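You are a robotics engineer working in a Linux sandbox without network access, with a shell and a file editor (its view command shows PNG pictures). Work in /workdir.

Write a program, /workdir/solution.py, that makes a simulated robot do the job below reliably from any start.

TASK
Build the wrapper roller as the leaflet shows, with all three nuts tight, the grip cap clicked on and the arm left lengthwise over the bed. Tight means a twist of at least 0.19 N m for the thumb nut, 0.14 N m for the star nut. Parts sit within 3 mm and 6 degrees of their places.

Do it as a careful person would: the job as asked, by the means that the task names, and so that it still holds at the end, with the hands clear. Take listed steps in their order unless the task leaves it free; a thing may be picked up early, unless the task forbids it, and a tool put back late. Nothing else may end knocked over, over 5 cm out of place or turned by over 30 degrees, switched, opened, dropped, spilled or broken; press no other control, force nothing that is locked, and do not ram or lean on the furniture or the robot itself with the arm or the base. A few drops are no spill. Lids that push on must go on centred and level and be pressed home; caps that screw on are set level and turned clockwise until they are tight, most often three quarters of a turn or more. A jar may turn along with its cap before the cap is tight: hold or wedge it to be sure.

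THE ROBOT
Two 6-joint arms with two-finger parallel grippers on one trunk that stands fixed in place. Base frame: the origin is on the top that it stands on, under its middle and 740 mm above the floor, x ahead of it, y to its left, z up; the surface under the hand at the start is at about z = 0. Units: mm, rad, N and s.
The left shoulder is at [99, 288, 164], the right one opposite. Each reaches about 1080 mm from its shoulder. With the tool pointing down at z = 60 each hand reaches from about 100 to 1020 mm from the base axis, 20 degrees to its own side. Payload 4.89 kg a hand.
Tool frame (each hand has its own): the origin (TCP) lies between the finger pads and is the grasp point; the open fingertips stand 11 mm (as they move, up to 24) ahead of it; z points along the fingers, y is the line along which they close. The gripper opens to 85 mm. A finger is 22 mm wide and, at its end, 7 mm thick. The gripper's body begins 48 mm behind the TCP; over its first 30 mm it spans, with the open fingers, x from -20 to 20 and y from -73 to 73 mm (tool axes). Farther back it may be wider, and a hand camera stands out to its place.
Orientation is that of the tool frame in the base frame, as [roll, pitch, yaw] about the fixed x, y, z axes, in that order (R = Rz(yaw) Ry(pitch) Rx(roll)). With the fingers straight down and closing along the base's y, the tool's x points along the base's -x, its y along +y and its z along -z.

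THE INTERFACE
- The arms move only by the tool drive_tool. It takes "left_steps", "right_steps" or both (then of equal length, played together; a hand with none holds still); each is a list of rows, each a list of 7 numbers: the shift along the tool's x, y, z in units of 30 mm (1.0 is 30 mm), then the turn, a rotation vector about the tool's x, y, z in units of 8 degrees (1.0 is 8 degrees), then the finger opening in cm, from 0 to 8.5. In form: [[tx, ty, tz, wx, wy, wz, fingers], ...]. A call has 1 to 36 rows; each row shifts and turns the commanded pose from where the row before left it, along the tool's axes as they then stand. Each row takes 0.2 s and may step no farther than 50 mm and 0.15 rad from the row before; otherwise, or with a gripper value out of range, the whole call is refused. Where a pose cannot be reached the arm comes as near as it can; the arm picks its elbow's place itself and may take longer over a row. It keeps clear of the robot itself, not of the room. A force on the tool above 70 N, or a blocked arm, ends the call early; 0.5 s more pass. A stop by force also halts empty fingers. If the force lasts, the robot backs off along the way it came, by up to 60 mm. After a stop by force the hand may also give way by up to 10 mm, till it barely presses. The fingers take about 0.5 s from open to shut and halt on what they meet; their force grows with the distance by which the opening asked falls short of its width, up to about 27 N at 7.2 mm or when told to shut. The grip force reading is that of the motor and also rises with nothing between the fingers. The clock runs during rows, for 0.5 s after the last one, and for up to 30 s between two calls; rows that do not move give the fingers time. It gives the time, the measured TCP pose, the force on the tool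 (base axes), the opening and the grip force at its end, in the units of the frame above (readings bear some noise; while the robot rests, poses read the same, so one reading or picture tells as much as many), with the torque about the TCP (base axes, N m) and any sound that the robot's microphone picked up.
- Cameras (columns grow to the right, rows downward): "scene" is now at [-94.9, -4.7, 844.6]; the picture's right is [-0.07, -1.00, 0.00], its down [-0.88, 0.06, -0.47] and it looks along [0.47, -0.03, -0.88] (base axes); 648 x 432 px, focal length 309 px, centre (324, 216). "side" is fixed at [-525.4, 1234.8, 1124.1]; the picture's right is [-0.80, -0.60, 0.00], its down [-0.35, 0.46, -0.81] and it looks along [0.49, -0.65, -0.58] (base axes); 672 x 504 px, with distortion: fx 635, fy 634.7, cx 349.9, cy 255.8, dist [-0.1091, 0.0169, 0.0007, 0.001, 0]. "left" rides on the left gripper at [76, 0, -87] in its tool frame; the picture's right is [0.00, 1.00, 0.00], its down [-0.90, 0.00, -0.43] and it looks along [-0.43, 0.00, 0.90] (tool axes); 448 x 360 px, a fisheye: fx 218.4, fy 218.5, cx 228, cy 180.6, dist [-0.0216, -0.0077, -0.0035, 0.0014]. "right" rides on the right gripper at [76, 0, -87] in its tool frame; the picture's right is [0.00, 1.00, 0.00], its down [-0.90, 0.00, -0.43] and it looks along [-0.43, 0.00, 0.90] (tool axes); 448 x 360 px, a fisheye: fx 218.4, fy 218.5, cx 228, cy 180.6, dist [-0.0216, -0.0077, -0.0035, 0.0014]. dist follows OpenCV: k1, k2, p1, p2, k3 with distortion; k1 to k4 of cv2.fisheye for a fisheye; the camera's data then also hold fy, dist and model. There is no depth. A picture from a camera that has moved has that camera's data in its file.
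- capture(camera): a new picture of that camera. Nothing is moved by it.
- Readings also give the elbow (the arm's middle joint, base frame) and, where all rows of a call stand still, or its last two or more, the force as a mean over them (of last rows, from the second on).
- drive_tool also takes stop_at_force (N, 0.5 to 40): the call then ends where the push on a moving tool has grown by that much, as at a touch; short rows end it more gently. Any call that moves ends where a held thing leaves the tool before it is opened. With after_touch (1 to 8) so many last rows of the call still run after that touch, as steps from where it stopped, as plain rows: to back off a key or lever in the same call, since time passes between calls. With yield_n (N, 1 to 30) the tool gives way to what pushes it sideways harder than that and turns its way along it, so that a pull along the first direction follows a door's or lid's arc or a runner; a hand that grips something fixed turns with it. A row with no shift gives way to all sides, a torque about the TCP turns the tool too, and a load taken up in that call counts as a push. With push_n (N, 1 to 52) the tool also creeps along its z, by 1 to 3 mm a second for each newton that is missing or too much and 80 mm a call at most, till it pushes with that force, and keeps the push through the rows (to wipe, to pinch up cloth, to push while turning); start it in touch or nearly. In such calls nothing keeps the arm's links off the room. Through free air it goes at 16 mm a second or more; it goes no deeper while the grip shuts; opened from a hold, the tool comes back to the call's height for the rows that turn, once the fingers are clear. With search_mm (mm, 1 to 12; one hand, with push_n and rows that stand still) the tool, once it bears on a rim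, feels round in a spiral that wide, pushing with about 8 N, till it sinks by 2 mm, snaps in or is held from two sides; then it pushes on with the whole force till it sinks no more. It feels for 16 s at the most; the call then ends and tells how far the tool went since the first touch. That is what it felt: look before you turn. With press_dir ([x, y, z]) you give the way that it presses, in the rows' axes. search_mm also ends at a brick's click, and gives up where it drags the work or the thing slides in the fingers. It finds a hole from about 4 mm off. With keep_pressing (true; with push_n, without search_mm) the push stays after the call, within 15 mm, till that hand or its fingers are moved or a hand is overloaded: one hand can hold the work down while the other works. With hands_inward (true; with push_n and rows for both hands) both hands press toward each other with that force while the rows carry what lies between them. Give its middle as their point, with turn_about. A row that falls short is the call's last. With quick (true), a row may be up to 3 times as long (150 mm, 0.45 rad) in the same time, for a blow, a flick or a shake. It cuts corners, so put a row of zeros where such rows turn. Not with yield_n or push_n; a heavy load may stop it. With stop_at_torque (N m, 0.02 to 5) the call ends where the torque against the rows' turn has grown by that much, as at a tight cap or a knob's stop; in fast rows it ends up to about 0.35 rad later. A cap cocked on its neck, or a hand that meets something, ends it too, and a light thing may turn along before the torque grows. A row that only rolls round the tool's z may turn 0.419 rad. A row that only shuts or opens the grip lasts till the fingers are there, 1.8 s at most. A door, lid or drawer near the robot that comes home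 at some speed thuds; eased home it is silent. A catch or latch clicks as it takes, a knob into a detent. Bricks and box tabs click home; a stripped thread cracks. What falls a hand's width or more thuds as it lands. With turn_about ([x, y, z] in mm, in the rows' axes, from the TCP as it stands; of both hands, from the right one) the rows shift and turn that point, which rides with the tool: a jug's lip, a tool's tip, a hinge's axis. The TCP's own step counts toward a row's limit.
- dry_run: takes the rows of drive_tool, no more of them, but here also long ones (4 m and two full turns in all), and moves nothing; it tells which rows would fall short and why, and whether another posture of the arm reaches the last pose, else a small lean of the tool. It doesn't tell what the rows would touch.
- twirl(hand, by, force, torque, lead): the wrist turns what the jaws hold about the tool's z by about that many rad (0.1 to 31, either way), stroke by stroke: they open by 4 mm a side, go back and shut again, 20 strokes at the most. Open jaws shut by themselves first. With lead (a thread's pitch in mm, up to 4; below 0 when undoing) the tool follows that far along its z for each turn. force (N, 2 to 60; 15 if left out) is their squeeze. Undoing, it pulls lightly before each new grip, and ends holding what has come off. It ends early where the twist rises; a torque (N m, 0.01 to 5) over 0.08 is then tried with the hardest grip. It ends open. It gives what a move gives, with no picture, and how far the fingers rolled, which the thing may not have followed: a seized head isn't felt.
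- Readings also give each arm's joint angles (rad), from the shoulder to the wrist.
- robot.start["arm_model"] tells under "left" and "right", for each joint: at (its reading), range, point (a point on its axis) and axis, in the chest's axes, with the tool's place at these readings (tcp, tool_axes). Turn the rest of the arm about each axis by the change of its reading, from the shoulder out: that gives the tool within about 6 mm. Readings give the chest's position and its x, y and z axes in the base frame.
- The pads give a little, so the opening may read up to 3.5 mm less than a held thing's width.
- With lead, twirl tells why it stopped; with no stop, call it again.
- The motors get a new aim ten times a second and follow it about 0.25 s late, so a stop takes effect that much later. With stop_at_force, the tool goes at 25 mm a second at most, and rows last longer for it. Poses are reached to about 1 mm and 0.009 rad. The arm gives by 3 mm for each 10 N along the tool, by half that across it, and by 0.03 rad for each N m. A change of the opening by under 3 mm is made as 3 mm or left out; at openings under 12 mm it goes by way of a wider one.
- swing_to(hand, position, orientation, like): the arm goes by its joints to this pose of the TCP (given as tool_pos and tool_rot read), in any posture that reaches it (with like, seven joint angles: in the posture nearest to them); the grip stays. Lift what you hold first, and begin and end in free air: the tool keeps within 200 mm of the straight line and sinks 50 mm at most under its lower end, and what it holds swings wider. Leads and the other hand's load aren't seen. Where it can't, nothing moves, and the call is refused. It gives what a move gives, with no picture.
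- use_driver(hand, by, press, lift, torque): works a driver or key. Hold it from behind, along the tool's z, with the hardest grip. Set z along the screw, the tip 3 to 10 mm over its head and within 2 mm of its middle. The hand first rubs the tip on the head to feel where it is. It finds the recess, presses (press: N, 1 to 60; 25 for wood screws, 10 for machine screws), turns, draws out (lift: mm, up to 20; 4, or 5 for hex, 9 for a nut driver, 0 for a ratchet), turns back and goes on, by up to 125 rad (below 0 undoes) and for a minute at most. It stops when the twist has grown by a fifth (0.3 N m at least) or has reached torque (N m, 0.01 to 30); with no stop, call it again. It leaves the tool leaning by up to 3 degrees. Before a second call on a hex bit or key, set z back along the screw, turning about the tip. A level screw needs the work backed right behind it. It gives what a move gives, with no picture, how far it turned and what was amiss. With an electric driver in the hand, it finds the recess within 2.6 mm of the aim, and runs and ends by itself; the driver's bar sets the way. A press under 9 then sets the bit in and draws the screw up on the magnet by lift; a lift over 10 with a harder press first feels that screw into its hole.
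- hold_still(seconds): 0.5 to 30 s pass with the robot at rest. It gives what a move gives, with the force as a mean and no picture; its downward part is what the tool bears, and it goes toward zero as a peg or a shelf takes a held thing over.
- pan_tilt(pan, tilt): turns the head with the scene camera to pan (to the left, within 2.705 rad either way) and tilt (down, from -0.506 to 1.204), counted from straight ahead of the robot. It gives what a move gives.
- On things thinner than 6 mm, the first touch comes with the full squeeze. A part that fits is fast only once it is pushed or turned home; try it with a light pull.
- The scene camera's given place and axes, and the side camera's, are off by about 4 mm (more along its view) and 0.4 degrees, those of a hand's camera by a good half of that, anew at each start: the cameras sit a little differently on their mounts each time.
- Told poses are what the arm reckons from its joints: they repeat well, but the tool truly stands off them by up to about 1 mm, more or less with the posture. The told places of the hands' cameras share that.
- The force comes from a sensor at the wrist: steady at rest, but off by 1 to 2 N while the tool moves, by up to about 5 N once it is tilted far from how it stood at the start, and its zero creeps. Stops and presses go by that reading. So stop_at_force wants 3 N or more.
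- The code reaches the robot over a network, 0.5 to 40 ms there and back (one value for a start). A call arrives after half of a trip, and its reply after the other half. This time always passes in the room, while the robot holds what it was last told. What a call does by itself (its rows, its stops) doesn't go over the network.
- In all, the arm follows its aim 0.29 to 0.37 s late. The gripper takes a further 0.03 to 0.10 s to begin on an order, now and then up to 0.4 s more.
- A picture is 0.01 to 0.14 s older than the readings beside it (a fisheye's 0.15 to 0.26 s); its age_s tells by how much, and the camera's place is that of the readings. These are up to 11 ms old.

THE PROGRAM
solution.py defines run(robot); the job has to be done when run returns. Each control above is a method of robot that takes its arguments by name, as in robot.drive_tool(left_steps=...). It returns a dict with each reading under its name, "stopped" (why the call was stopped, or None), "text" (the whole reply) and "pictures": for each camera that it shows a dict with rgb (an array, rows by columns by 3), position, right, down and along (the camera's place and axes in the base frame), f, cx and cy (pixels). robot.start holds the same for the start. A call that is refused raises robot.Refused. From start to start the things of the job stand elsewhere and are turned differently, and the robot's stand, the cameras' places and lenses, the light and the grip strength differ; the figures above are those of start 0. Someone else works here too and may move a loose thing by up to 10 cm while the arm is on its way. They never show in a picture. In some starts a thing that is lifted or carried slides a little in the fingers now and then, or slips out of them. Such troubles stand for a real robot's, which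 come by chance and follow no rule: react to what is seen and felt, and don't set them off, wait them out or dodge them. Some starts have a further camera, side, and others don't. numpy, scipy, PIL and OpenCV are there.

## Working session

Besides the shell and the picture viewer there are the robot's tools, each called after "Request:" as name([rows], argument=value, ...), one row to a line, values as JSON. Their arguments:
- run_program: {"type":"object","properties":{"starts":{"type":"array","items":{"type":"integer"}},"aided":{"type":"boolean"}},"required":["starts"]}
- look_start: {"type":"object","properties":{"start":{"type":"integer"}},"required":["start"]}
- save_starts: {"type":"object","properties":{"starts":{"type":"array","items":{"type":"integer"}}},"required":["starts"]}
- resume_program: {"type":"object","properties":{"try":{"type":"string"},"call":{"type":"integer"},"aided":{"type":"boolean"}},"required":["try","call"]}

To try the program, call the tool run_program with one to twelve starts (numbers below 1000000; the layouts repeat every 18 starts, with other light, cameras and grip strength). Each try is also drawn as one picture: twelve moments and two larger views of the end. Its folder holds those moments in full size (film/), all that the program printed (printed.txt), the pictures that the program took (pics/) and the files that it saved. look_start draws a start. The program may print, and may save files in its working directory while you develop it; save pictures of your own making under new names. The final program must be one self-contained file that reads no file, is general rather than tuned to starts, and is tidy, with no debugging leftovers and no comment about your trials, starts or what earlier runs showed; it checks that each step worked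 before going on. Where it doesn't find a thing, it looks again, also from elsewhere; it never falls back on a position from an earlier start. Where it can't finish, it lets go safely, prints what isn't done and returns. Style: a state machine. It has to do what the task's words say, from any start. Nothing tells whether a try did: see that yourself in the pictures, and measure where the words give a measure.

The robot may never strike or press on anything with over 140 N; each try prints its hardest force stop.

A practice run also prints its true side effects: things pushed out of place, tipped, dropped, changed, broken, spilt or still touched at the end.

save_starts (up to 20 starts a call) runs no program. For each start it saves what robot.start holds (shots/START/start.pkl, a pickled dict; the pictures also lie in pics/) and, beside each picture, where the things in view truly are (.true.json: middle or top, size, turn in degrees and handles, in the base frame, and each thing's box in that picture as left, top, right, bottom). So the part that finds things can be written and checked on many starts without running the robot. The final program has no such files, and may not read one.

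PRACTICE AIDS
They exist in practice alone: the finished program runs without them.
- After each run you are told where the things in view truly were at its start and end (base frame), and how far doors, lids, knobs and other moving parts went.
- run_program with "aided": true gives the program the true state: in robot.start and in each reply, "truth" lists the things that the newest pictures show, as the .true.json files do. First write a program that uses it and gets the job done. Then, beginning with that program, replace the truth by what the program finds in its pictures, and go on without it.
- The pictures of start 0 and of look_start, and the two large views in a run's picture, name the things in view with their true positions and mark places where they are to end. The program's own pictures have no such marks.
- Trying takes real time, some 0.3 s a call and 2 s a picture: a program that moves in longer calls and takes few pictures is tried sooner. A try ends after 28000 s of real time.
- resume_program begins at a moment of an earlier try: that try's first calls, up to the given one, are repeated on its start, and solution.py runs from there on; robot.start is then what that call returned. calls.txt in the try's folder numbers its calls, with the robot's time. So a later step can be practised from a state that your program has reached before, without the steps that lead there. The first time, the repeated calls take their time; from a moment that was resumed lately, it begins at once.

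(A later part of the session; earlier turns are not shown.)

View /workdir/v/a.png

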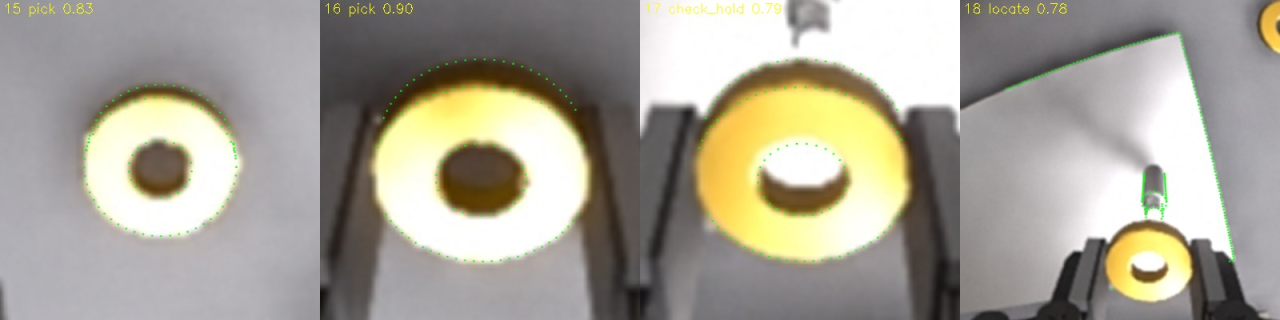

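```bash
cd /workdir && wc -l src/*.py && cat src/a_head.py src/b_shapes.py
```

```text
   83 src/a_head.py
  231 src/b_shapes.py
  499 src/c_vision.py
  227 src/d_motion.py
  185 src/e_plan.py
  249 src/f_job.py
 1474 total
"""Builds the wrapper roller with a two-armed robot.

The program is a state machine (class Assembly). It surveys the table with the hand cameras,
calibrates them on the swing arm, and then takes each part through FIND, PICK, CARRY, INSERT,
FASTEN and VERIFY, in the order of the leaflet. Things are located by laying the edges of
measured models on the pictures. Units: mm, rad, N. A pose is a 4 x 4 matrix in the base frame.
"""
import enum
import functools
import itertools
import math
from dataclasses import dataclass, field

import cv2
import numpy as np
from scipy.ndimage import gaussian_filter1d
from scipy.spatial.distance import cdist
from scipy.spatial.transform import Rotation

DEG = math.pi / 180
SIDES = ("left", "right")


class Setback(Exception):
    """Something did not go as planned."""


# ---------------------------------------------------------------------------------------------
# Poses
# ---------------------------------------------------------------------------------------------

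def shift(x=0.0, y=0.0, z=0.0):
    pose = np.eye(4)
    pose[:3, 3] = x, y, z
    return pose


def turn(x=0.0, y=0.0, z=0.0):
    pose = np.eye(4)
    pose[:3, :3] = cv2.Rodrigues(np.array([x, y, z], float))[0]
    return pose


def place(x, y, z=0.0, yaw=0.0):
    return shift(x, y, z) @ turn(z=yaw)


def inverse(pose):
    back = np.eye(4)
    back[:3, :3] = pose[:3, :3].T
    back[:3, 3] = -pose[:3, 3] @ pose[:3, :3]
    return back


def apply(pose, points):
    return np.asarray(points, float) @ pose[:3, :3].T + pose[:3, 3]


def raised(pose, height):
    return shift(z=height) @ pose


def rotation_of(pose):
    return Rotation.from_matrix(pose[:3, :3]).as_rotvec()


def yaw_of(pose):
    return math.atan2(pose[1, 0], pose[0, 0])


def tilt_of(pose):
    return math.acos(np.clip(pose[2, 2], -1, 1))


def wrap(angle):
    return (angle + math.pi) % (2 * math.pi) - math.pi


def apart(a, b):
    """Distance between two poses, seen from above."""
    return float(np.hypot(*(a[:2, 3] - b[:2, 3])))


# ---------------------------------------------------------------------------------------------
# Shapes
# ---------------------------------------------------------------------------------------------

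def spread(low, high, step):
    count = max(2, int((high - low) / step))
    return low + (high - low) * (np.arange(count) + 0.5) / count


class Box:
    """A box along the axes of its frame."""

    def __init__(self, xs, ys, zs):
        self.low, self.high = np.sort(np.array([xs, ys, zs], float), axis=1).T

    def edges(self, eye, step):
        for a in range(3):
            b, c = (a + 1) % 3, (a + 2) % 3
            along = spread(self.low[a], self.high[a], step)
            for side_b, side_c in itertools.product((self.low, self.high), repeat=2):
                points = np.empty((len(along), 3))
                points[:, a], points[:, b], points[:, c] = along, side_b[b], side_c[c]
                yield points, np.tile(np.eye(3)[a], (len(along), 1))

    def hides(self, points, eye):
        way = eye - points + 1e-9
        a, b = (self.low + 0.02 - points) / way, (self.high - 0.02 - points) / way
        enter, leave = np.minimum(a, b).max(1), np.maximum(a, b).min(1)
        return (enter < leave) & (leave > 0) & (enter < 1)

    def distance(self, points):
        out = np.maximum(self.low - points, points - self.high)
        return np.linalg.norm(np.maximum(out, 0), axis=1) + np.minimum(out.max(1), 0)


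class Cylinder:
    """A cylinder along the z axis of its frame, with or without a bore."""

    def __init__(self, radius, zs, at=(0, 0), bore=0.0):
        self.radius, (self.low, self.high), self.bore = radius, zs, bore
        self.at = np.array(at, float)

    def ring(self, radius, z, step):
        a = np.linspace(0, 2 * math.pi, max(16, int(2 * math.pi * radius / step)), endpoint=False)
        points = np.c_[self.at + radius * np.c_[np.cos(a), np.sin(a)], np.full(len(a), z)]
        return points, np.c_[-np.sin(a), np.cos(a), 0 * a]

    def mouth(self, eye, step):
        return self.ring(self.bore, self.high if eye[2] > self.low else self.low, step)

    def edges(self, eye, step):
        yield self.ring(self.radius, self.low, step)
        yield self.ring(self.radius, self.high, step)
        if self.bore:
            yield self.mouth(eye, step)
        to_eye = eye[:2] - self.at
        heading = math.atan2(to_eye[1], to_eye[0])
        half = math.acos(min(1.0, self.radius / (np.hypot(*to_eye) + 1e-9)))
        z = spread(self.low, self.high, step)
        for a in (heading - half, heading + half):
            foot = self.at + self.radius * np.array([math.cos(a), math.sin(a)])
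            yield np.c_[np.tile(foot, (len(z), 1)), z], np.tile([0.0, 0.0, 1.0], (len(z), 1))

    def hides(self, points, eye):
        way, out = eye - points + 1e-9, points[:, :2] - self.at
        a, b = (way[:, :2] ** 2).sum(1), (out * way[:, :2]).sum(1)
        room = b * b - a * ((out ** 2).sum(1) - (self.radius - 0.02) ** 2)
        root = np.sqrt(np.maximum(room, 0))
        low, high = [(z - points[:, 2]) / way[:, 2] for z in (self.low + 0.02, self.high - 0.02)]
        enter = np.maximum((-b - root) / a, np.minimum(low, high))
        leave = np.minimum((-b + root) / a, np.maximum(low, high))
        return (room > 0) & (enter < leave) & (leave > 0) & (enter < 1)

    def distance(self, points):
        out = np.c_[np.linalg.norm(points[:, :2] - self.at, axis=1) - self.radius,
                    np.maximum(self.low - points[:, 2], points[:, 2] - self.high)]
        return np.linalg.norm(np.maximum(out, 0), axis=1) + np.minimum(out.max(1), 0)


class Hole(Cylinder):
    """A hole through another solid: only its mouth shows."""

    def __init__(self, radius, zs, at=(0, 0)):
        super().__init__(0.0, zs, at, bore=radius)

    def edges(self, eye, step):
        yield self.mouth(eye, step)

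    def hides(self, points, eye):
        return np.zeros(len(points), bool)


class Star(Cylinder):
    """A cylinder with six lobes, one of them on the x axis."""

    def __init__(self, radius, zs, lobe, bore):
        super().__init__(radius - lobe, zs, bore=bore)
        self.lobe = lobe

    def edges(self, eye, step):
        a = np.linspace(0, 2 * math.pi, max(36, int(7 * self.radius / step)), endpoint=False)
        rim = (self.radius + self.lobe * (1 + np.cos(6 * a))) * np.exp(1j * a)
        way = np.roll(rim, -1) - np.roll(rim, 1)
        way /= abs(way)
        z = self.high if eye[2] > self.low else self.low
        yield np.c_[rim.real, rim.imag, np.full(len(a), z)], np.c_[way.real, way.imag, 0 * a]
        yield self.mouth(eye, step)

    def distance(self, points):
        return super().distance(points) - self.lobe


class Shape:
    """A rigid group of solids, kept as pairs of a frame and the solids that lie in it."""

    def __init__(self, *solids, groups=()):
        self.groups = ([(np.eye(4), solids)] if solids else []) + list(groups)

    def __add__(self, other):
        return Shape(groups=self.groups + other.groups)

    def at(self, pose):
        return Shape(groups=[(pose @ frame, solids) for frame, solids in self.groups])

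    def hides(self, points, eye):
        hidden = np.zeros(len(points), bool)
        for frame, solids in self.groups:
            back = inverse(frame)
            local, local_eye = apply(back, points), apply(back, eye)
            for solid in solids:
                hidden |= solid.hides(local, local_eye)
        return hidden

    def distance(self, points):
        nearest = np.full(len(points), np.inf)
        for frame, solids in self.groups:
            local = apply(inverse(frame), points)
            for solid in solids:
                nearest = np.minimum(nearest, solid.distance(local))
        return nearest

    def edges(self, eye, step):
        """Points on all edges, their directions, and the number of the edge of each."""
        points, ways = [], []
        for frame, solids in self.groups:
            local_eye = apply(inverse(frame), eye)
            for solid in solids:
                for on, way in solid.edges(local_eye, step):
                    points.append(apply(frame, on))
                    ways.append(way @ frame[:3, :3].T)
        numbers = np.repeat(np.arange(len(points)), [len(on) for on in points])
        return np.vstack(points), np.vstack(ways), numbers

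    def points(self, step=8.0):
        """Points all over the outside, as seen from above and from below."""
        return np.vstack([self.edges(np.array(eye), step)[0] for eye in ([1e3, 0, 1e3], [0, 1e3, -1e3])])


# ---------------------------------------------------------------------------------------------
# The parts. An upright part has its origin in the middle of its foot. The swing arm has its
# origin under the hub, x toward the handle post and y toward the rear bar. The bed has its
# origin on the table under the pivot stud, and x along its length.
# ---------------------------------------------------------------------------------------------

BED_TOP, BED_LENGTH, BED_WIDTH, PIVOT_INSET, PIVOT_TOP = 10.0, 380.0, 150.0, 35.0, 61.0
FORKS, FORK_TOP, POCKET_FLOOR = (52.1, 238.1), 29.5, 3.0
PIN_Y, STUD_TOP = 22.0, 48.7
MIDDLE, BAR_Y, BAR_TOP, WIPER_PIN_TOP = 145.1, 31.0, 13.0, 26.4
POST, BOSS_TOP, POST_SHOULDER, POST_TOP = 290.1, 12.5, 97.4, 107.0
HUB_TOP, ARM_ON_STAND = 21.0, 12.0
DRUM_RADIUS, DRUM_ON_STAND = 19.3, 27.3


def swing_arm():
    solids = [Cylinder(14.8, (0, HUB_TOP), bore=6.6),
              Box((12, FORKS[0] - 9), (-9, 9), (0, 6)),
              Box((FORKS[1] + 9, POST - 13), (-9, 9), (0, 6)),
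              Box((FORKS[0] + 7.4, FORKS[1] - 7.4), (BAR_Y - 6.7, BAR_Y + 6.9), (0, BAR_TOP)),
              Cylinder(16.9, (0, BOSS_TOP), (POST, 0)),
              Cylinder(6, (BOSS_TOP - 2, POST_SHOULDER), (POST, 0)),
              Cylinder(3, (POST_SHOULDER - 2, POST_TOP), (POST, 0))]
    for x, side in itertools.product(FORKS, (-1, 1)):
        solids += [Box((x - 7, x + 7), (11.7 * side, 31.7 * side), (0, FORK_TOP)),
                   Box((x + 7.3 * side, x + 10.3 * side), (-16, 16), (0, 6)),
                   Cylinder(2.6, (FORK_TOP - 2, STUD_TOP if side > 0 else 37.5), (x, PIN_Y * side))]
    solids += [Cylinder(2.9, (BAR_TOP - 2, WIPER_PIN_TOP), (MIDDLE + x, BAR_Y)) for x in (-40, 40)]
    return Shape(*solids)


@dataclass(eq=False)
class Kind:
    """A kind of part: how many there are, what it looks like and how it may lie on the table."""
    name: str
    count: int
    shape: Shape
    colour: str
    fold: int                      # it looks alike this many times in a turn about z; 0 if round
    rests: list                    # poses in which it can lie on the table, the usual one first
    hull: np.ndarray = field(init=False)

    def __post_init__(self):
        self.hull = self.shape.points()

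    def middle(self):
        return (self.hull.min(0) + self.hull.max(0)) / 2


UPRIGHT = np.eye(4)
PLATE = Shape(Box((-PIVOT_INSET, BED_LENGTH - PIVOT_INSET), (-BED_WIDTH / 2, BED_WIDTH / 2),
                  (0, BED_TOP)))
PIVOT = Shape(Cylinder(5.9, (BED_TOP - 2, 48)), Cylinder(3.8, (46, PIVOT_TOP)))
LEAFLET = Shape(Box((0, 2), (-210, 210), (0, 303))).at(turn(y=30 * DEG))
KINDS = {kind.name: kind for kind in (
    Kind("swing arm", 1, swing_arm(), "red", 1, [shift(z=ARM_ON_STAND)]),
    Kind("collar", 3, Shape(Cylinder(15.7, (0, 8), bore=6.5)), "yellow", 0, [UPRIGHT]),
    Kind("star nut", 1, Shape(Star(14.7, (7, 17), 1.2, 4.1)), "dark", 6, [UPRIGHT]),
    Kind("bearing block", 2, Shape(Box((-7, 7), (-11, -6.5), (0, 26.5)),
                                   Box((-7, 7), (6.5, 11), (0, 26.5)),
                                   Box((-7, 7), (-9, 9), (0, 4.6))), "green", 2, [UPRIGHT]),
    Kind("wiper", 1, Shape(Box((-64.8, 64.8), (-7, 7), (0, 26)),
                           *[Hole(3.6, (0, 26), (x, 0)) for x in (-40, 40)]), "blue", 2, [UPRIGHT]),
    Kind("drum", 1, Shape(Cylinder(19, (-79.6, 79.6)), Cylinder(4.5, (-99, 99))).at(turn(y=90 * DEG)),
         "grey", 2, [shift(z=DRUM_ON_STAND)]),
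    Kind("cover", 2, Shape(Box((-7.7, 7.7), (-32, 32), (0, 10)),
                           *[Hole(3.4, (0, 10), (0, y)) for y in (-PIN_Y, PIN_Y)]), "dark", 2, [UPRIGHT]),
    Kind("thumb nut", 2, Shape(Cylinder(12.8, (6, 15), bore=3.1)), "grey", 0, [UPRIGHT]),
    Kind("grip", 1, Shape(Cylinder(15.8, (0, 75), bore=6.5)), "brown", 0, [UPRIGHT]),
    Kind("cap", 1, Shape(Cylinder(11.9, (0, 11.6))), "red", 0, [UPRIGHT]),
)}
```

```bash
cd /workdir && cat src/c_vision.py
```

```text
# ---------------------------------------------------------------------------------------------
# Pictures
# ---------------------------------------------------------------------------------------------

MOUNT = np.array([[0, -0.9026, -0.4305, 76], [1, 0, 0, 0], [0, -0.4305, 0.9026, -87], [0, 0, 0, 1]])
FULL_OPENING = 85.0


def fingertip(opening):
    """How far the fingertips stand ahead of the TCP."""
    return float(np.interp(opening, [0, 14, 24, 32, 40, 50, 60, 70, 85],
                           [24.4, 24.3, 23.9, 23.4, 22.4, 20.9, 18.7, 16.1, 11.0]))


def gripper_outline(opening):
    """What the gripper may hide from its own camera, in the tool frame."""
    tip, gap = fingertip(opening), opening / 2
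    solids = [Box((-38, 38), (-38, 38), (-140, -60)), Box((-20, 20), (-45, 45), (-70, -48))]
    for side in (-1, 1):
        solids += [Box((-12.5, 12.5), (side * (gap - 1), side * (gap + 10)), (tip - 40, tip + 1.5)),
                   Box((-21, 21), (side * (gap - 1), side * (gap + 33)), (-70, tip - 34))]
    return Shape(*solids)


class View:
    """A picture of a hand's fisheye camera. `error` is how the camera sits off its told place."""

    def __init__(self, picture, opening, error, hidden=Shape()):
        self.picture = picture
        self.rgb = picture["rgb"].astype(np.float32)
        self.told = np.eye(4)
        axes = np.array([picture[key] for key in ("right", "down", "along")], float).T
        self.told[:3, :3] = Rotation.from_matrix(axes).as_matrix()
        self.told[:3, 3] = picture["position"]
        self.tool = self.told @ inverse(MOUNT)
        self.gripper = gripper_outline(opening).at(self.tool)
        self.hidden = hidden
        self.focal = np.array([picture["f"], picture["fy"]])
        self.centre = np.array([picture["cx"], picture["cy"]])
        self.correct(error)

    def correct(self, error):
        self.pose = self.told @ error
        self.eye = self.pose[:3, 3]
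        self.cache = {}

    def project(self, points):
        local = (points - self.eye) @ self.pose[:3, :3]
        off = np.hypot(local[..., 0], local[..., 1]) + 1e-9
        angle = np.arctan2(off, local[..., 2])
        angle = angle * np.polyval(np.r_[self.picture["dist"][::-1], 1], angle * angle)
        return self.centre + self.focal * local[..., :2] * (angle / off)[..., None]

    def slopes(self, points):
        """How pixels move as points move: n x 2 x 3."""
        here = self.project(points)
        return np.stack([(self.project(points + 0.1 * way) - here) / 0.1 for way in np.eye(3)], -1)

    def shows(self, points):
        pixels = self.project(points)
        inside = np.linalg.norm(pixels - self.centre, axis=1) < 212
        inside &= (pixels[:, 1] > 4) & (pixels[:, 1] < 330)
        return inside & ~(self.gripper + self.hidden).hides(points, self.eye)

    def sample(self, pixels, image=None, blend=cv2.INTER_LINEAR):
        pixels = pixels.astype(np.float32)
        return cv2.remap(self.rgb if image is None else image, pixels[..., 0], pixels[..., 1], blend)

    def edge_field(self):
        if "edges" not in self.cache:
            self.cache["edges"] = cv2.GaussianBlur(edge_field(self.rgb), (0, 0), 0.7)
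        return self.cache["edges"]

    def busy(self, ignored):
        """Two layers: how thickly edges lie around each pixel, and whether the pixel counts at all."""
        edges = cv2.GaussianBlur(np.linalg.norm(self.edge_field(), axis=2), (0, 0), 2.5)
        counts = np.zeros(edges.shape, np.float32)
        cv2.circle(counts, self.centre.astype(int), 212, 1, -1)
        for frame, solids in (self.gripper + ignored).groups:
            for solid in solids:
                corners = self.project(Shape(solid).at(frame).points(20))
                cv2.fillConvexPoly(counts, cv2.convexHull(corners.astype(np.int32)), 0)
        counts = cv2.erode(counts, np.ones((7, 7)))
        return np.dstack([np.clip((edges - 0.05) / 0.15, 0, 1) * counts, counts])

    def over_table(self, points):
        """The log of the colours at some points over the table's colour."""
        return np.log(self.sample(self.project(points)[None])[0] + 10) - table_plan(self)[3]

    def plan(self, grid):
        """The picture laid on a grid of points, and which of them it shows."""
        shown = self.shows(grid[::3, ::3].reshape(-1, 3)).reshape(grid[::3, ::3].shape[:2])
        shown = cv2.erode(shown.astype(np.uint8), np.ones((3, 3), np.uint8))
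        shown = cv2.resize(shown, grid.shape[1::-1], interpolation=cv2.INTER_NEAREST)
        return self.sample(self.project(grid)), shown > 0


def edge_field(rgb):
    """Edge normals as doubled angles; the length tends to 1 on a clear edge."""
    smooth = cv2.GaussianBlur(rgb, (0, 0), 0.7)
    gx = cv2.Sobel(smooth, cv2.CV_32F, 1, 0, scale=1 / 8)
    gy = cv2.Sobel(smooth, cv2.CV_32F, 0, 1, scale=1 / 8)
    xx, xy, yy = (gx * gx).sum(2), (gx * gy).sum(2), (gy * gy).sum(2)
    return np.dstack([xx - yy, 2 * xy]) / (xx + yy + 60)[..., None]


def level_grid(xs, ys, z):
    return np.stack(np.meshgrid(xs, ys, [z], indexing="ij"), -1)[:, :, 0].astype(float)


# ---------------------------------------------------------------------------------------------
# Laying a shape on pictures
# ---------------------------------------------------------------------------------------------

@dataclass
class Fit:
    pose: np.ndarray
    quality: float                 # the share of the outline that lies on an edge of the pictures
    seen: float                    # the share of the outline that the best picture shows


def outline(view, shape, pose, region=None, density=1.0):
    """The edges of a shape that a view shows: points, directions, edge numbers, share shown."""
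    placed = shape.at(pose)
    middle = pose[:3, 3] if region is None else region[0]
    step = 1.8 * np.linalg.norm(view.eye - middle) / view.focal[0] / density
    points, ways, numbers = placed.edges(view.eye, step)
    keep = np.ones(len(points), bool)
    if region is not None:
        keep = np.linalg.norm(points[:, :2] - middle[:2], axis=1) < region[1]
    keep[keep] = ~placed.hides(points[keep], view.eye)
    facing = max(1, keep.sum())
    keep[keep] = view.shows(points[keep])
    return points[keep], ways[keep], numbers[keep], keep.sum() / facing


def across(slopes, ways):
    """Normals of edges in the picture, and how far each edge is from being seen end on."""
    along = np.einsum("nij,nj->ni", slopes, ways)
    length = np.linalg.norm(along, axis=1) + 1e-9
    broad = np.clip(2.5 * length / np.linalg.norm(slopes, axis=(1, 2)), 0, 1)
    return np.c_[along[:, 1], -along[:, 0]] / length[:, None], broad


def nearest_edges(view, pixels, normals, numbers, reach):
    """For each point, how far along its normal the picture's edge lies, and its contrast."""
    offsets = np.arange(-reach - 1, reach + 1.01, 0.25)
    strips = view.sample(pixels[:, None] + offsets[:, None] * normals[:, None], blend=cv2.INTER_CUBIC)
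    slope = 4 * gaussian_filter1d(strips, 2.0, axis=1, order=1)
    joined = (numbers[1:] == numbers[:-1])[:, None, None]
    slope = (2 * slope + np.r_[np.where(joined, slope[1:], slope[:-1]), slope[-1:]]
             + np.r_[slope[:1], np.where(joined, slope[:-1], slope[1:])]) / 4
    size = np.linalg.norm(slope, axis=2)
    peaks = np.zeros(size.shape, bool)
    peaks[:, 4:-4] = (size[:, 4:-4] >= size[:, 3:-5]) & (size[:, 4:-4] > size[:, 5:-3])
    best = np.clip((size * peaks * np.exp(-0.5 * (offsets / reach) ** 2)).argmax(1), 1, len(offsets) - 2)
    rows = np.arange(len(best))
    before, top, after = (size[rows, best + k] for k in (-1, 0, 1))
    between = np.clip(0.5 * (before - after) / (before - 2 * top + after - 1e-6), -1, 1)
    return offsets[best] + 0.25 * between, top * peaks[rows, best]


def rough_fit(views, shape, guess, span, yaws=(0.0,), region=None, about=None):
    """The best of a grid of level shifts within `span` and of turns about the vertical."""
    about = guess[:3, 3] if about is None else about
    pixel = min(np.linalg.norm(view.eye - about) / view.focal[0] for view in views)
    steps = np.linspace(-span, span, 2 * min(int(span / pixel) + 1, 16) + 1)
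    moves = np.stack(np.meshgrid(steps, steps), -1).reshape(-1, 2)
    best = (-np.inf, guess)
    for yaw in yaws:
        pose = shift(*about) @ turn(z=yaw) @ shift(*-about) @ guess
        total, count = np.zeros(len(moves)), 8.0
        for view in views:
            points, ways, _, _ = outline(view, shape, pose, region, density=0.6)
            if len(points) < 5:
                continue
            slopes = view.slopes(points)
            normals, broad = across(slopes, ways)
            doubled = np.c_[normals[:, 0] ** 2 - normals[:, 1] ** 2, 2 * normals[:, 0] * normals[:, 1]]
            pixels = view.project(points) + np.einsum("nij,mj->mni", slopes[:, :, :2], moves)
            total += np.einsum("mnk,nk->m", view.sample(pixels, view.edge_field()), doubled * broad[:, None])
            count += broad.sum()
        if total.max() / count > best[0]:
            best = (total.max() / count, shift(*moves[total.argmax()]) @ pose)
    return best[1], best[0]


def twist_columns(gradient, points, frame):
    """How residuals change as the points shift along and turn about the axes of a frame."""
    local = gradient @ frame[:3, :3]
    return np.c_[local, np.cross(apply(inverse(frame), points), local)]


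def twist(six):
    return shift(*six[:3]) @ turn(*six[3:])


def fine_fit(views, shape, guess, doubt, frame=None, region=None, mount=None, reaches=(3, 2, 1.5, 1.2)):
    """Refines a pose by least squares. `doubt` bounds the three shifts and three turns, along the
    axes of `frame`. With `mount`, the error of the views' camera, that is refined and given too."""
    frame = guess if frame is None else frame
    doubt = np.r_[doubt, [3, 3, 3, 0.01, 0.01, 0.01] if mount is not None else []]
    prior = 1 / np.maximum(doubt, 1e-6) ** 2
    moved, pose = np.zeros(len(doubt)), guess
    for reach in reaches:
        rows, misses, weights, contrasts, seen = [], [], [], [], 0.0
        for view in views:
            points, ways, numbers, share = outline(view, shape, pose, region)
            if len(points) < 5:
                continue
            seen = max(seen, share)
            slopes = view.slopes(points)
            normals, broad = across(slopes, ways)
            miss, contrast = nearest_edges(view, view.project(points), normals, numbers, reach)
            gradient = np.einsum("ni,nij->nj", normals, slopes)
            columns = [twist_columns(gradient, points, frame @ shift(*moved[:3]))]
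            if mount is not None:
                columns.append(-twist_columns(gradient, points, view.pose))
            rows.append(np.hstack(columns))
            misses.append(miss)
            contrasts.append(contrast)
            weights.append(broad)
        if not rows:
            return Fit(guess, 0.0, 0.0) if mount is None else (Fit(guess, 0.0, 0.0), mount)
        rows, misses, contrasts, broad = map(np.concatenate, (rows, misses, contrasts, weights))
        change = np.zeros(len(doubt))
        for _ in range(10):
            rest = misses - rows @ change
            weight = broad * np.clip((contrasts - 4) / 16, 0, 1) / (1 + (rest / (0.1 + 0.2 * reach)) ** 2)
            change = np.linalg.solve(rows.T @ (rows * weight[:, None]) + np.diag(prior),
                                     rows.T @ (weight * misses) - prior * moved)
        moved += change
        pose = frame @ twist(moved[:6]) @ inverse(frame) @ guess
        if mount is not None:
            for view in views:
                view.correct(mount @ twist(moved[6:]))
    on_edge = np.clip((contrasts - 3) / 6, 0, 1) * np.exp(-0.5 * (rest / 0.6) ** 2)
    fit = Fit(pose, float((on_edge * broad).sum() / (broad.sum() + 4)), seen)
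    return fit if mount is None else (fit, mount @ twist(moved[6:]))


# ---------------------------------------------------------------------------------------------
# Finding things
# ---------------------------------------------------------------------------------------------

PLAN_STEP = 1.5


def colour_masks(ratio):
    """Sorts pixels by their colour; `ratio` is the log of a pixel over the table's colour."""
    light = ratio.mean(-1)
    warm, gold = ratio[..., 0] - ratio[..., 1], ratio[..., 1] - ratio[..., 2]
    plain = np.hypot(warm, gold) < 0.16
    return {"red": (warm > 0.33) & (gold < 0.35 * warm),
            "brown": (warm > 0.15) & (gold > 0.08) & (gold > 0.3 * warm) & (gold < 1.7 * warm),
            "yellow": (gold > 0.1) & (warm > -0.1) & (gold > 1.3 * warm),
            "green": (warm < -0.2) & (gold > 0.05),
            "blue": (warm < -0.15) & (gold < -0.2),
            "dark": (light < -0.2) & plain,
            "bright": (light > 0.17) & plain,
            "grey": np.hypot(warm, gold) < 0.22,
            "table": (light > -0.45) & (light < 0.3) & plain}


def table_plan(view):
    """The table as the view shows it: a grid of points, which of them show, and their colour
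    over that of the bare table around them."""
    if "plan" not in view.cache:
        span = min(0.95 * view.eye[2] + 40, 400)
        ahead = view.eye[:2] + 0.5 * view.eye[2] * view.pose[:2, 2]
        steps = np.arange(-span, span, PLAN_STEP)
        grid = level_grid(ahead[0] + steps, ahead[1] + steps, 10.0)
        image, shown = view.plan(grid)
        logs = np.log(cv2.GaussianBlur(image, (0, 0), 0.7) + 10)
        table = table_colour(logs[shown][::7])
        ratio = logs - table
        bare = shown & (np.ptp(ratio, axis=2) < 0.08) & (abs(ratio.mean(2)) < 0.4)
        light = np.clip(np.where(bare, ratio.mean(2), 0) * 200 + 128, 0, 255).astype(np.uint8)
        around = cv2.resize(cv2.medianBlur(light[::3, ::3].copy(), 19), light.shape[::-1])
        view.cache["plan"] = grid, shown, ratio - ((around - 128.0) / 200)[..., None], table
    return view.cache["plan"]


def table_colour(logs):
    """The most common of the dull, rather dark colours."""
    dull = logs[(np.ptp(logs, axis=1) < 0.3) & (logs.mean(1) < math.log(205))]
    if len(dull) < 20:
        return np.median(logs, 0)
    counts, bins = np.histogram(dull.mean(1), 40, (3, 5.6))
    light = bins[gaussian_filter1d(counts.astype(float), 1.5).argmax()]
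    return np.median(dull[abs(dull.mean(1) - light) < 0.25], 0)


def blobs(view, colour):
    """Patches of a colour on the table: middle, heading, length and width of each."""
    if colour not in view.cache:
        grid, shown, ratio, _ = table_plan(view)
        masks = colour_masks(ratio)
        found = []
        dark, bright = masks["dark"], masks["bright"]
        for mask in (dark, bright, dark | bright) if colour == "grey" else (masks[colour],):
            mask = cv2.morphologyEx((mask & shown).astype(np.uint8), cv2.MORPH_CLOSE, np.ones((3, 3), np.uint8))
            for contour in cv2.findContours(mask, cv2.RETR_EXTERNAL, cv2.CHAIN_APPROX_SIMPLE)[0]:
                if cv2.contourArea(contour) * PLAN_STEP ** 2 < 90:
                    continue
                corners = grid[contour[:, 0, 1], contour[:, 0, 0], :2].astype(np.float32)
                middle, (length, width), angle = cv2.minAreaRect(corners)
                if width > length:
                    length, width, angle = width, length, angle + 90
                found.append((np.r_[middle, 10.0], angle * DEG, length, width))
        view.cache[colour] = found
    return view.cache[colour]


def guesses(view, kind, rest):
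    """Poses, with turns to try, at which patches in a view could be a part that lies in `rest`."""
    hull = apply(rest, kind.hull)
    size, middle = np.ptp(hull, axis=0), apply(rest, kind.middle())
    longest, shortest = max(size[:2]), min(size[:2])
    level = min(middle[2], 40.0)
    for point, heading, length, width in blobs(view, kind.colour):
        slant = np.hypot(*(point - view.eye)[:2]) / view.eye[2]
        smear = size[2] * slant * 1.3 + 14
        if not (0.6 * longest < length < 1.25 * longest + smear and 0.3 * shortest < width < 1.25 * shortest + smear):
            continue
        point = view.eye + (point - view.eye) * (view.eye[2] - level) / (view.eye[2] - point[2])
        if kind.fold == 0 and abs(rest[2, 2]) > 0.9:
            headings, yaws = [0.0], [0.0]
        elif longest > 2 * shortest:
            heading -= 90 * DEG * (size[1] > size[0])
            headings = [heading] if kind.fold == 2 else [heading, heading + math.pi]
            yaws = np.arange(-3, 4) * 4 / longest
        else:
            fold = kind.fold if abs(rest[2, 2]) > 0.9 else 1
            headings, yaws = [0.0], np.arange(0, 360 / fold, 10) * DEG
        for yaw in headings:
            yield place(*point[:2], yaw=yaw) @ shift(-middle[0], -middle[1]) @ rest, yaws, 7 + longest / 10


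def colour_share(view, kind, pose):
    """How much of what the view shows of a part at this pose has the part's colour."""
    low, high = kind.hull.min(0), kind.hull.max(0)
    inner = low + (high - low) * np.random.default_rng(0).random((600, 3))
    inner = apply(pose, inner[kind.shape.distance(inner) < -1.2])
    inner = inner[view.shows(inner)]
    return float(colour_masks(view.over_table(inner))[kind.colour].mean()) if len(inner) else 0.0


def bare_share(view, kind, pose):
    """How much of the ground right around a part at this pose looks like the bare table."""
    hull = apply(pose, kind.hull)
    out = (hull - hull.mean(0)) * [1, 1, 0]
    around = hull * [1, 1, 0] + 14 * out / (np.linalg.norm(out, axis=1, keepdims=True) + 1e-6)
    around = around[view.shows(around) & ~kind.shape.at(pose).hides(around, view.eye)]
    return float(colour_masks(view.over_table(around))["table"].mean()) if len(around) else 0.0


@dataclass(eq=False)
class Part:
    kind: Kind
    pose: np.ndarray
    score: float = 1.0             # how sure it is that this is such a part

    def middle(self):
        return apply(self.pose, self.kind.middle())

    def shape(self):
        return self.kind.shape.at(self.pose)

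    def near(self, other):
        """Whether the two take up the same room."""
        return min(self.shape().distance(other.middle()[None])[0], other.shape().distance(self.middle()[None])[0],
                   np.linalg.norm(self.middle() - other.middle()) - 12) < 8


def refit(view, part, span, yaws=(0.0,)):
    """Finds a part that rests on its support within `span` of where it is thought to be."""
    pose, score = rough_fit([view], part.kind.shape, part.pose, span, yaws, about=part.middle())
    if score < 0.2:
        return Part(part.kind, pose, 0.0)
    fit = fine_fit([view], part.kind.shape, pose, [3, 3, 0.02, 0, 0, 0.1], shift(*apply(pose, part.kind.middle())))
    colour = colour_share(view, part.kind, fit.pose)
    return Part(part.kind, fit.pose, fit.quality * (0.4 + 0.6 * colour) * min(1.0, 0.5 + fit.seen))


def sightings(view, kind, rests, wanted):
    """What one view shows on the table that could be parts of a kind."""
    found = []
    for rest in rests:
        for guess, yaws, span in guesses(view, kind, rest):
            if wanted(Part(kind, guess)):
                found.append(refit(view, Part(kind, guess), span, yaws))
                found[-1].score *= 0.65 + 0.35 * min(1.0, 1.5 * bare_share(view, kind, found[-1].pose))
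    return distinct([part for part in found if part.score > 0.3])


def distinct(parts):
    """The best of each group of parts that take up the same room, the best first."""
    kept = []
    for part in sorted(parts, key=lambda part: -part.score):
        if not any(part.near(other) for other in kept):
            kept.append(part)
    return kept


def find_parts(views, kind, rests, wanted=lambda part: True):
    """What could be parts of a kind, the best first. It counts for a part if two views show it."""
    seen = [part for view in views for part in sightings(view, kind, rests, wanted)]
    found = []
    for part in distinct(seen):
        scores = sorted(other.score for other in seen if np.linalg.norm(other.middle() - part.middle()) < 10)
        second = scores[-2] if len(scores) > 1 else 0.3
        found.append(Part(kind, part.pose, 0.7 * part.score + 0.3 * second))
    return sorted(found, key=lambda part: -part.score)


def find_plate(views):
    """The middle and heading of the bed's plate: the rectangle that all views agree on."""
    step = 2.5
    grid = level_grid(np.arange(0, 800, step), np.arange(-700, 700, step), BED_TOP)
    total, count = np.zeros(grid.shape[:2] + (2,), np.float32), np.full(grid.shape[:2], 0.7, np.float32)
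    for view in views:
        image, shown = view.plan(grid)
        shown &= np.linalg.norm(grid[..., :2] - view.eye[:2], axis=2) < 1.1 * view.eye[2]
        total += edge_field(image) * shown[..., None]
        count += shown
    edges = cv2.GaussianBlur(total / count[..., None], (0, 0), 1.0)
    rim = Box((-BED_LENGTH / 2, BED_LENGTH / 2), (-BED_WIDTH / 2, BED_WIDTH / 2), (0, 0))
    points, ways, _ = Shape(rim).edges(np.zeros(3), step)
    points, ways = points[ways[:, 2] == 0], ways[ways[:, 2] == 0]
    weights = np.where(ways[:, 0] == 0, 2.0, 1.0)
    half, best = int(BED_LENGTH / step * 0.56), (-np.inf, None)
    for yaw in np.arange(0, 180, 1.5) * DEG:
        cells = tuple((np.round(apply(turn(z=yaw), points)[:, :2] / step).astype(int) + half).T)
        doubled = 2 * (np.arctan2(ways[:, 1], ways[:, 0]) + yaw)
        score = 0
        for layer, value in enumerate((np.cos(doubled), -np.sin(doubled))):
            kernel = np.zeros((2 * half + 1,) * 2, np.float32)
            np.add.at(kernel, cells, value * weights / weights.sum())
            score = score + cv2.filter2D(edges[..., layer], -1, kernel, borderType=cv2.BORDER_CONSTANT)
        if score.max() > best[0]:
            best = (score.max(), place(*grid[np.unravel_index(score.argmax(), score.shape)][:2], yaw=yaw))
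    return best[1], best[0]


def find_bed(views):
    """The bed's pose; the end of the plate that has the pivot stud is told by trying both."""
    plate, score = find_plate(views)
    ends = []
    for yaw in (0, math.pi):
        pose = plate @ turn(z=yaw) @ shift(PIVOT_INSET - BED_LENGTH / 2)
        pose = fine_fit(views, PLATE, pose, [4, 4, 0.1, 0, 0, 0.03], reaches=(4, 3, 2)).pose
        near = sorted(views, key=lambda view: apart(view.pose, pose))[:6]
        stud = np.mean(sorted(rough_fit([view], PIVOT, pose, 5)[1] for view in near)[-3:])
        ends.append((stud, pose))
    (other, _), (stud, pose) = sorted(ends, key=lambda end: end[0])
    return pose if score > 0.35 and stud > other + 0.1 else None


def find_leaflet(views, bed):
    """Where the leaflet stands: the pose at which its sheet is busy with print, and its surroundings are not."""
    upright = LEAFLET.groups[0][0]
    sheet = apply(upright, [(0, y, z) for y in np.linspace(-203, 203, 11) for z in (6, 40, 80, 130)])
    around = apply(upright, [(0, y, z) for y in (-230, 230) for z in (10, 40, 70, 100)])
    around = np.vstack([around, [(-20, y, 0) for y in np.linspace(-190, 190, 9)]])
    signs = np.r_[np.full(len(sheet), 1 / len(sheet)), np.full(len(around), -0.5 / len(around))]
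    places = level_grid(np.arange(300, 800, 10), np.arange(-500, 500, 10), 0).reshape(-1, 1, 3)
    layers = [view.busy(PLATE.at(bed)) for view in views]
    best = (0.4, None)
    for yaw in np.arange(-12, 13, 4) * DEG:
        points = places + apply(turn(z=yaw), np.vstack([sheet, around]))
        busy, counts = sum(view.sample(view.project(points), layer) for view, layer in zip(views, layers)).T
        scores = signs @ (busy / (counts + 0.3))
        if scores.max() > best[0]:
            best = (scores.max(), place(*places[scores.argmax(), 0], yaw=yaw))
    if best[1] is None:
        return None
    near = sorted(views, key=lambda view: apart(view.pose, best[1]))[:6]
    return rough_fit(near, LEAFLET, shift(15) @ best[1], 32, np.arange(-7, 8) * DEG)[0]


def find_mount(views, part):
    """How a camera sits off its told place, and a part's pose, from views of it from all round."""
    if len(views) < 4:
        raise Setback("too few places could be reached to calibrate a camera")
    region = (part.pose[:3, 3], 170.0)
    for view in views:
        view.correct(np.eye(4))
    seen = [refit(view, part, 12, np.arange(-3, 4) * DEG).pose for view in views]
    rows = np.vstack([np.c_[np.eye(2), -view.pose[:2, :3]] for view in views] + [np.eye(5)[2:] / 4])
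    places = np.r_[np.concatenate([apply(pose, (FORKS[0], 0, 0))[:2] for pose in seen]), 0, 0, 0]
    solved = np.linalg.lstsq(rows, places, rcond=None)[0]
    mount = shift(*solved[2:])
    pose = place(*solved[:2], part.pose[2, 3], yaw_of(sum(seen))) @ shift(-FORKS[0])
    for view in views:
        view.correct(mount)
    fit, mount = fine_fit(views, part.kind.shape, pose, [3, 3, 1, 0.01, 0.01, 0.03], region=region, mount=mount,
                          reaches=(4, 3, 2, 1.5, 1.2, 1.2))
    return mount, fit.pose
```

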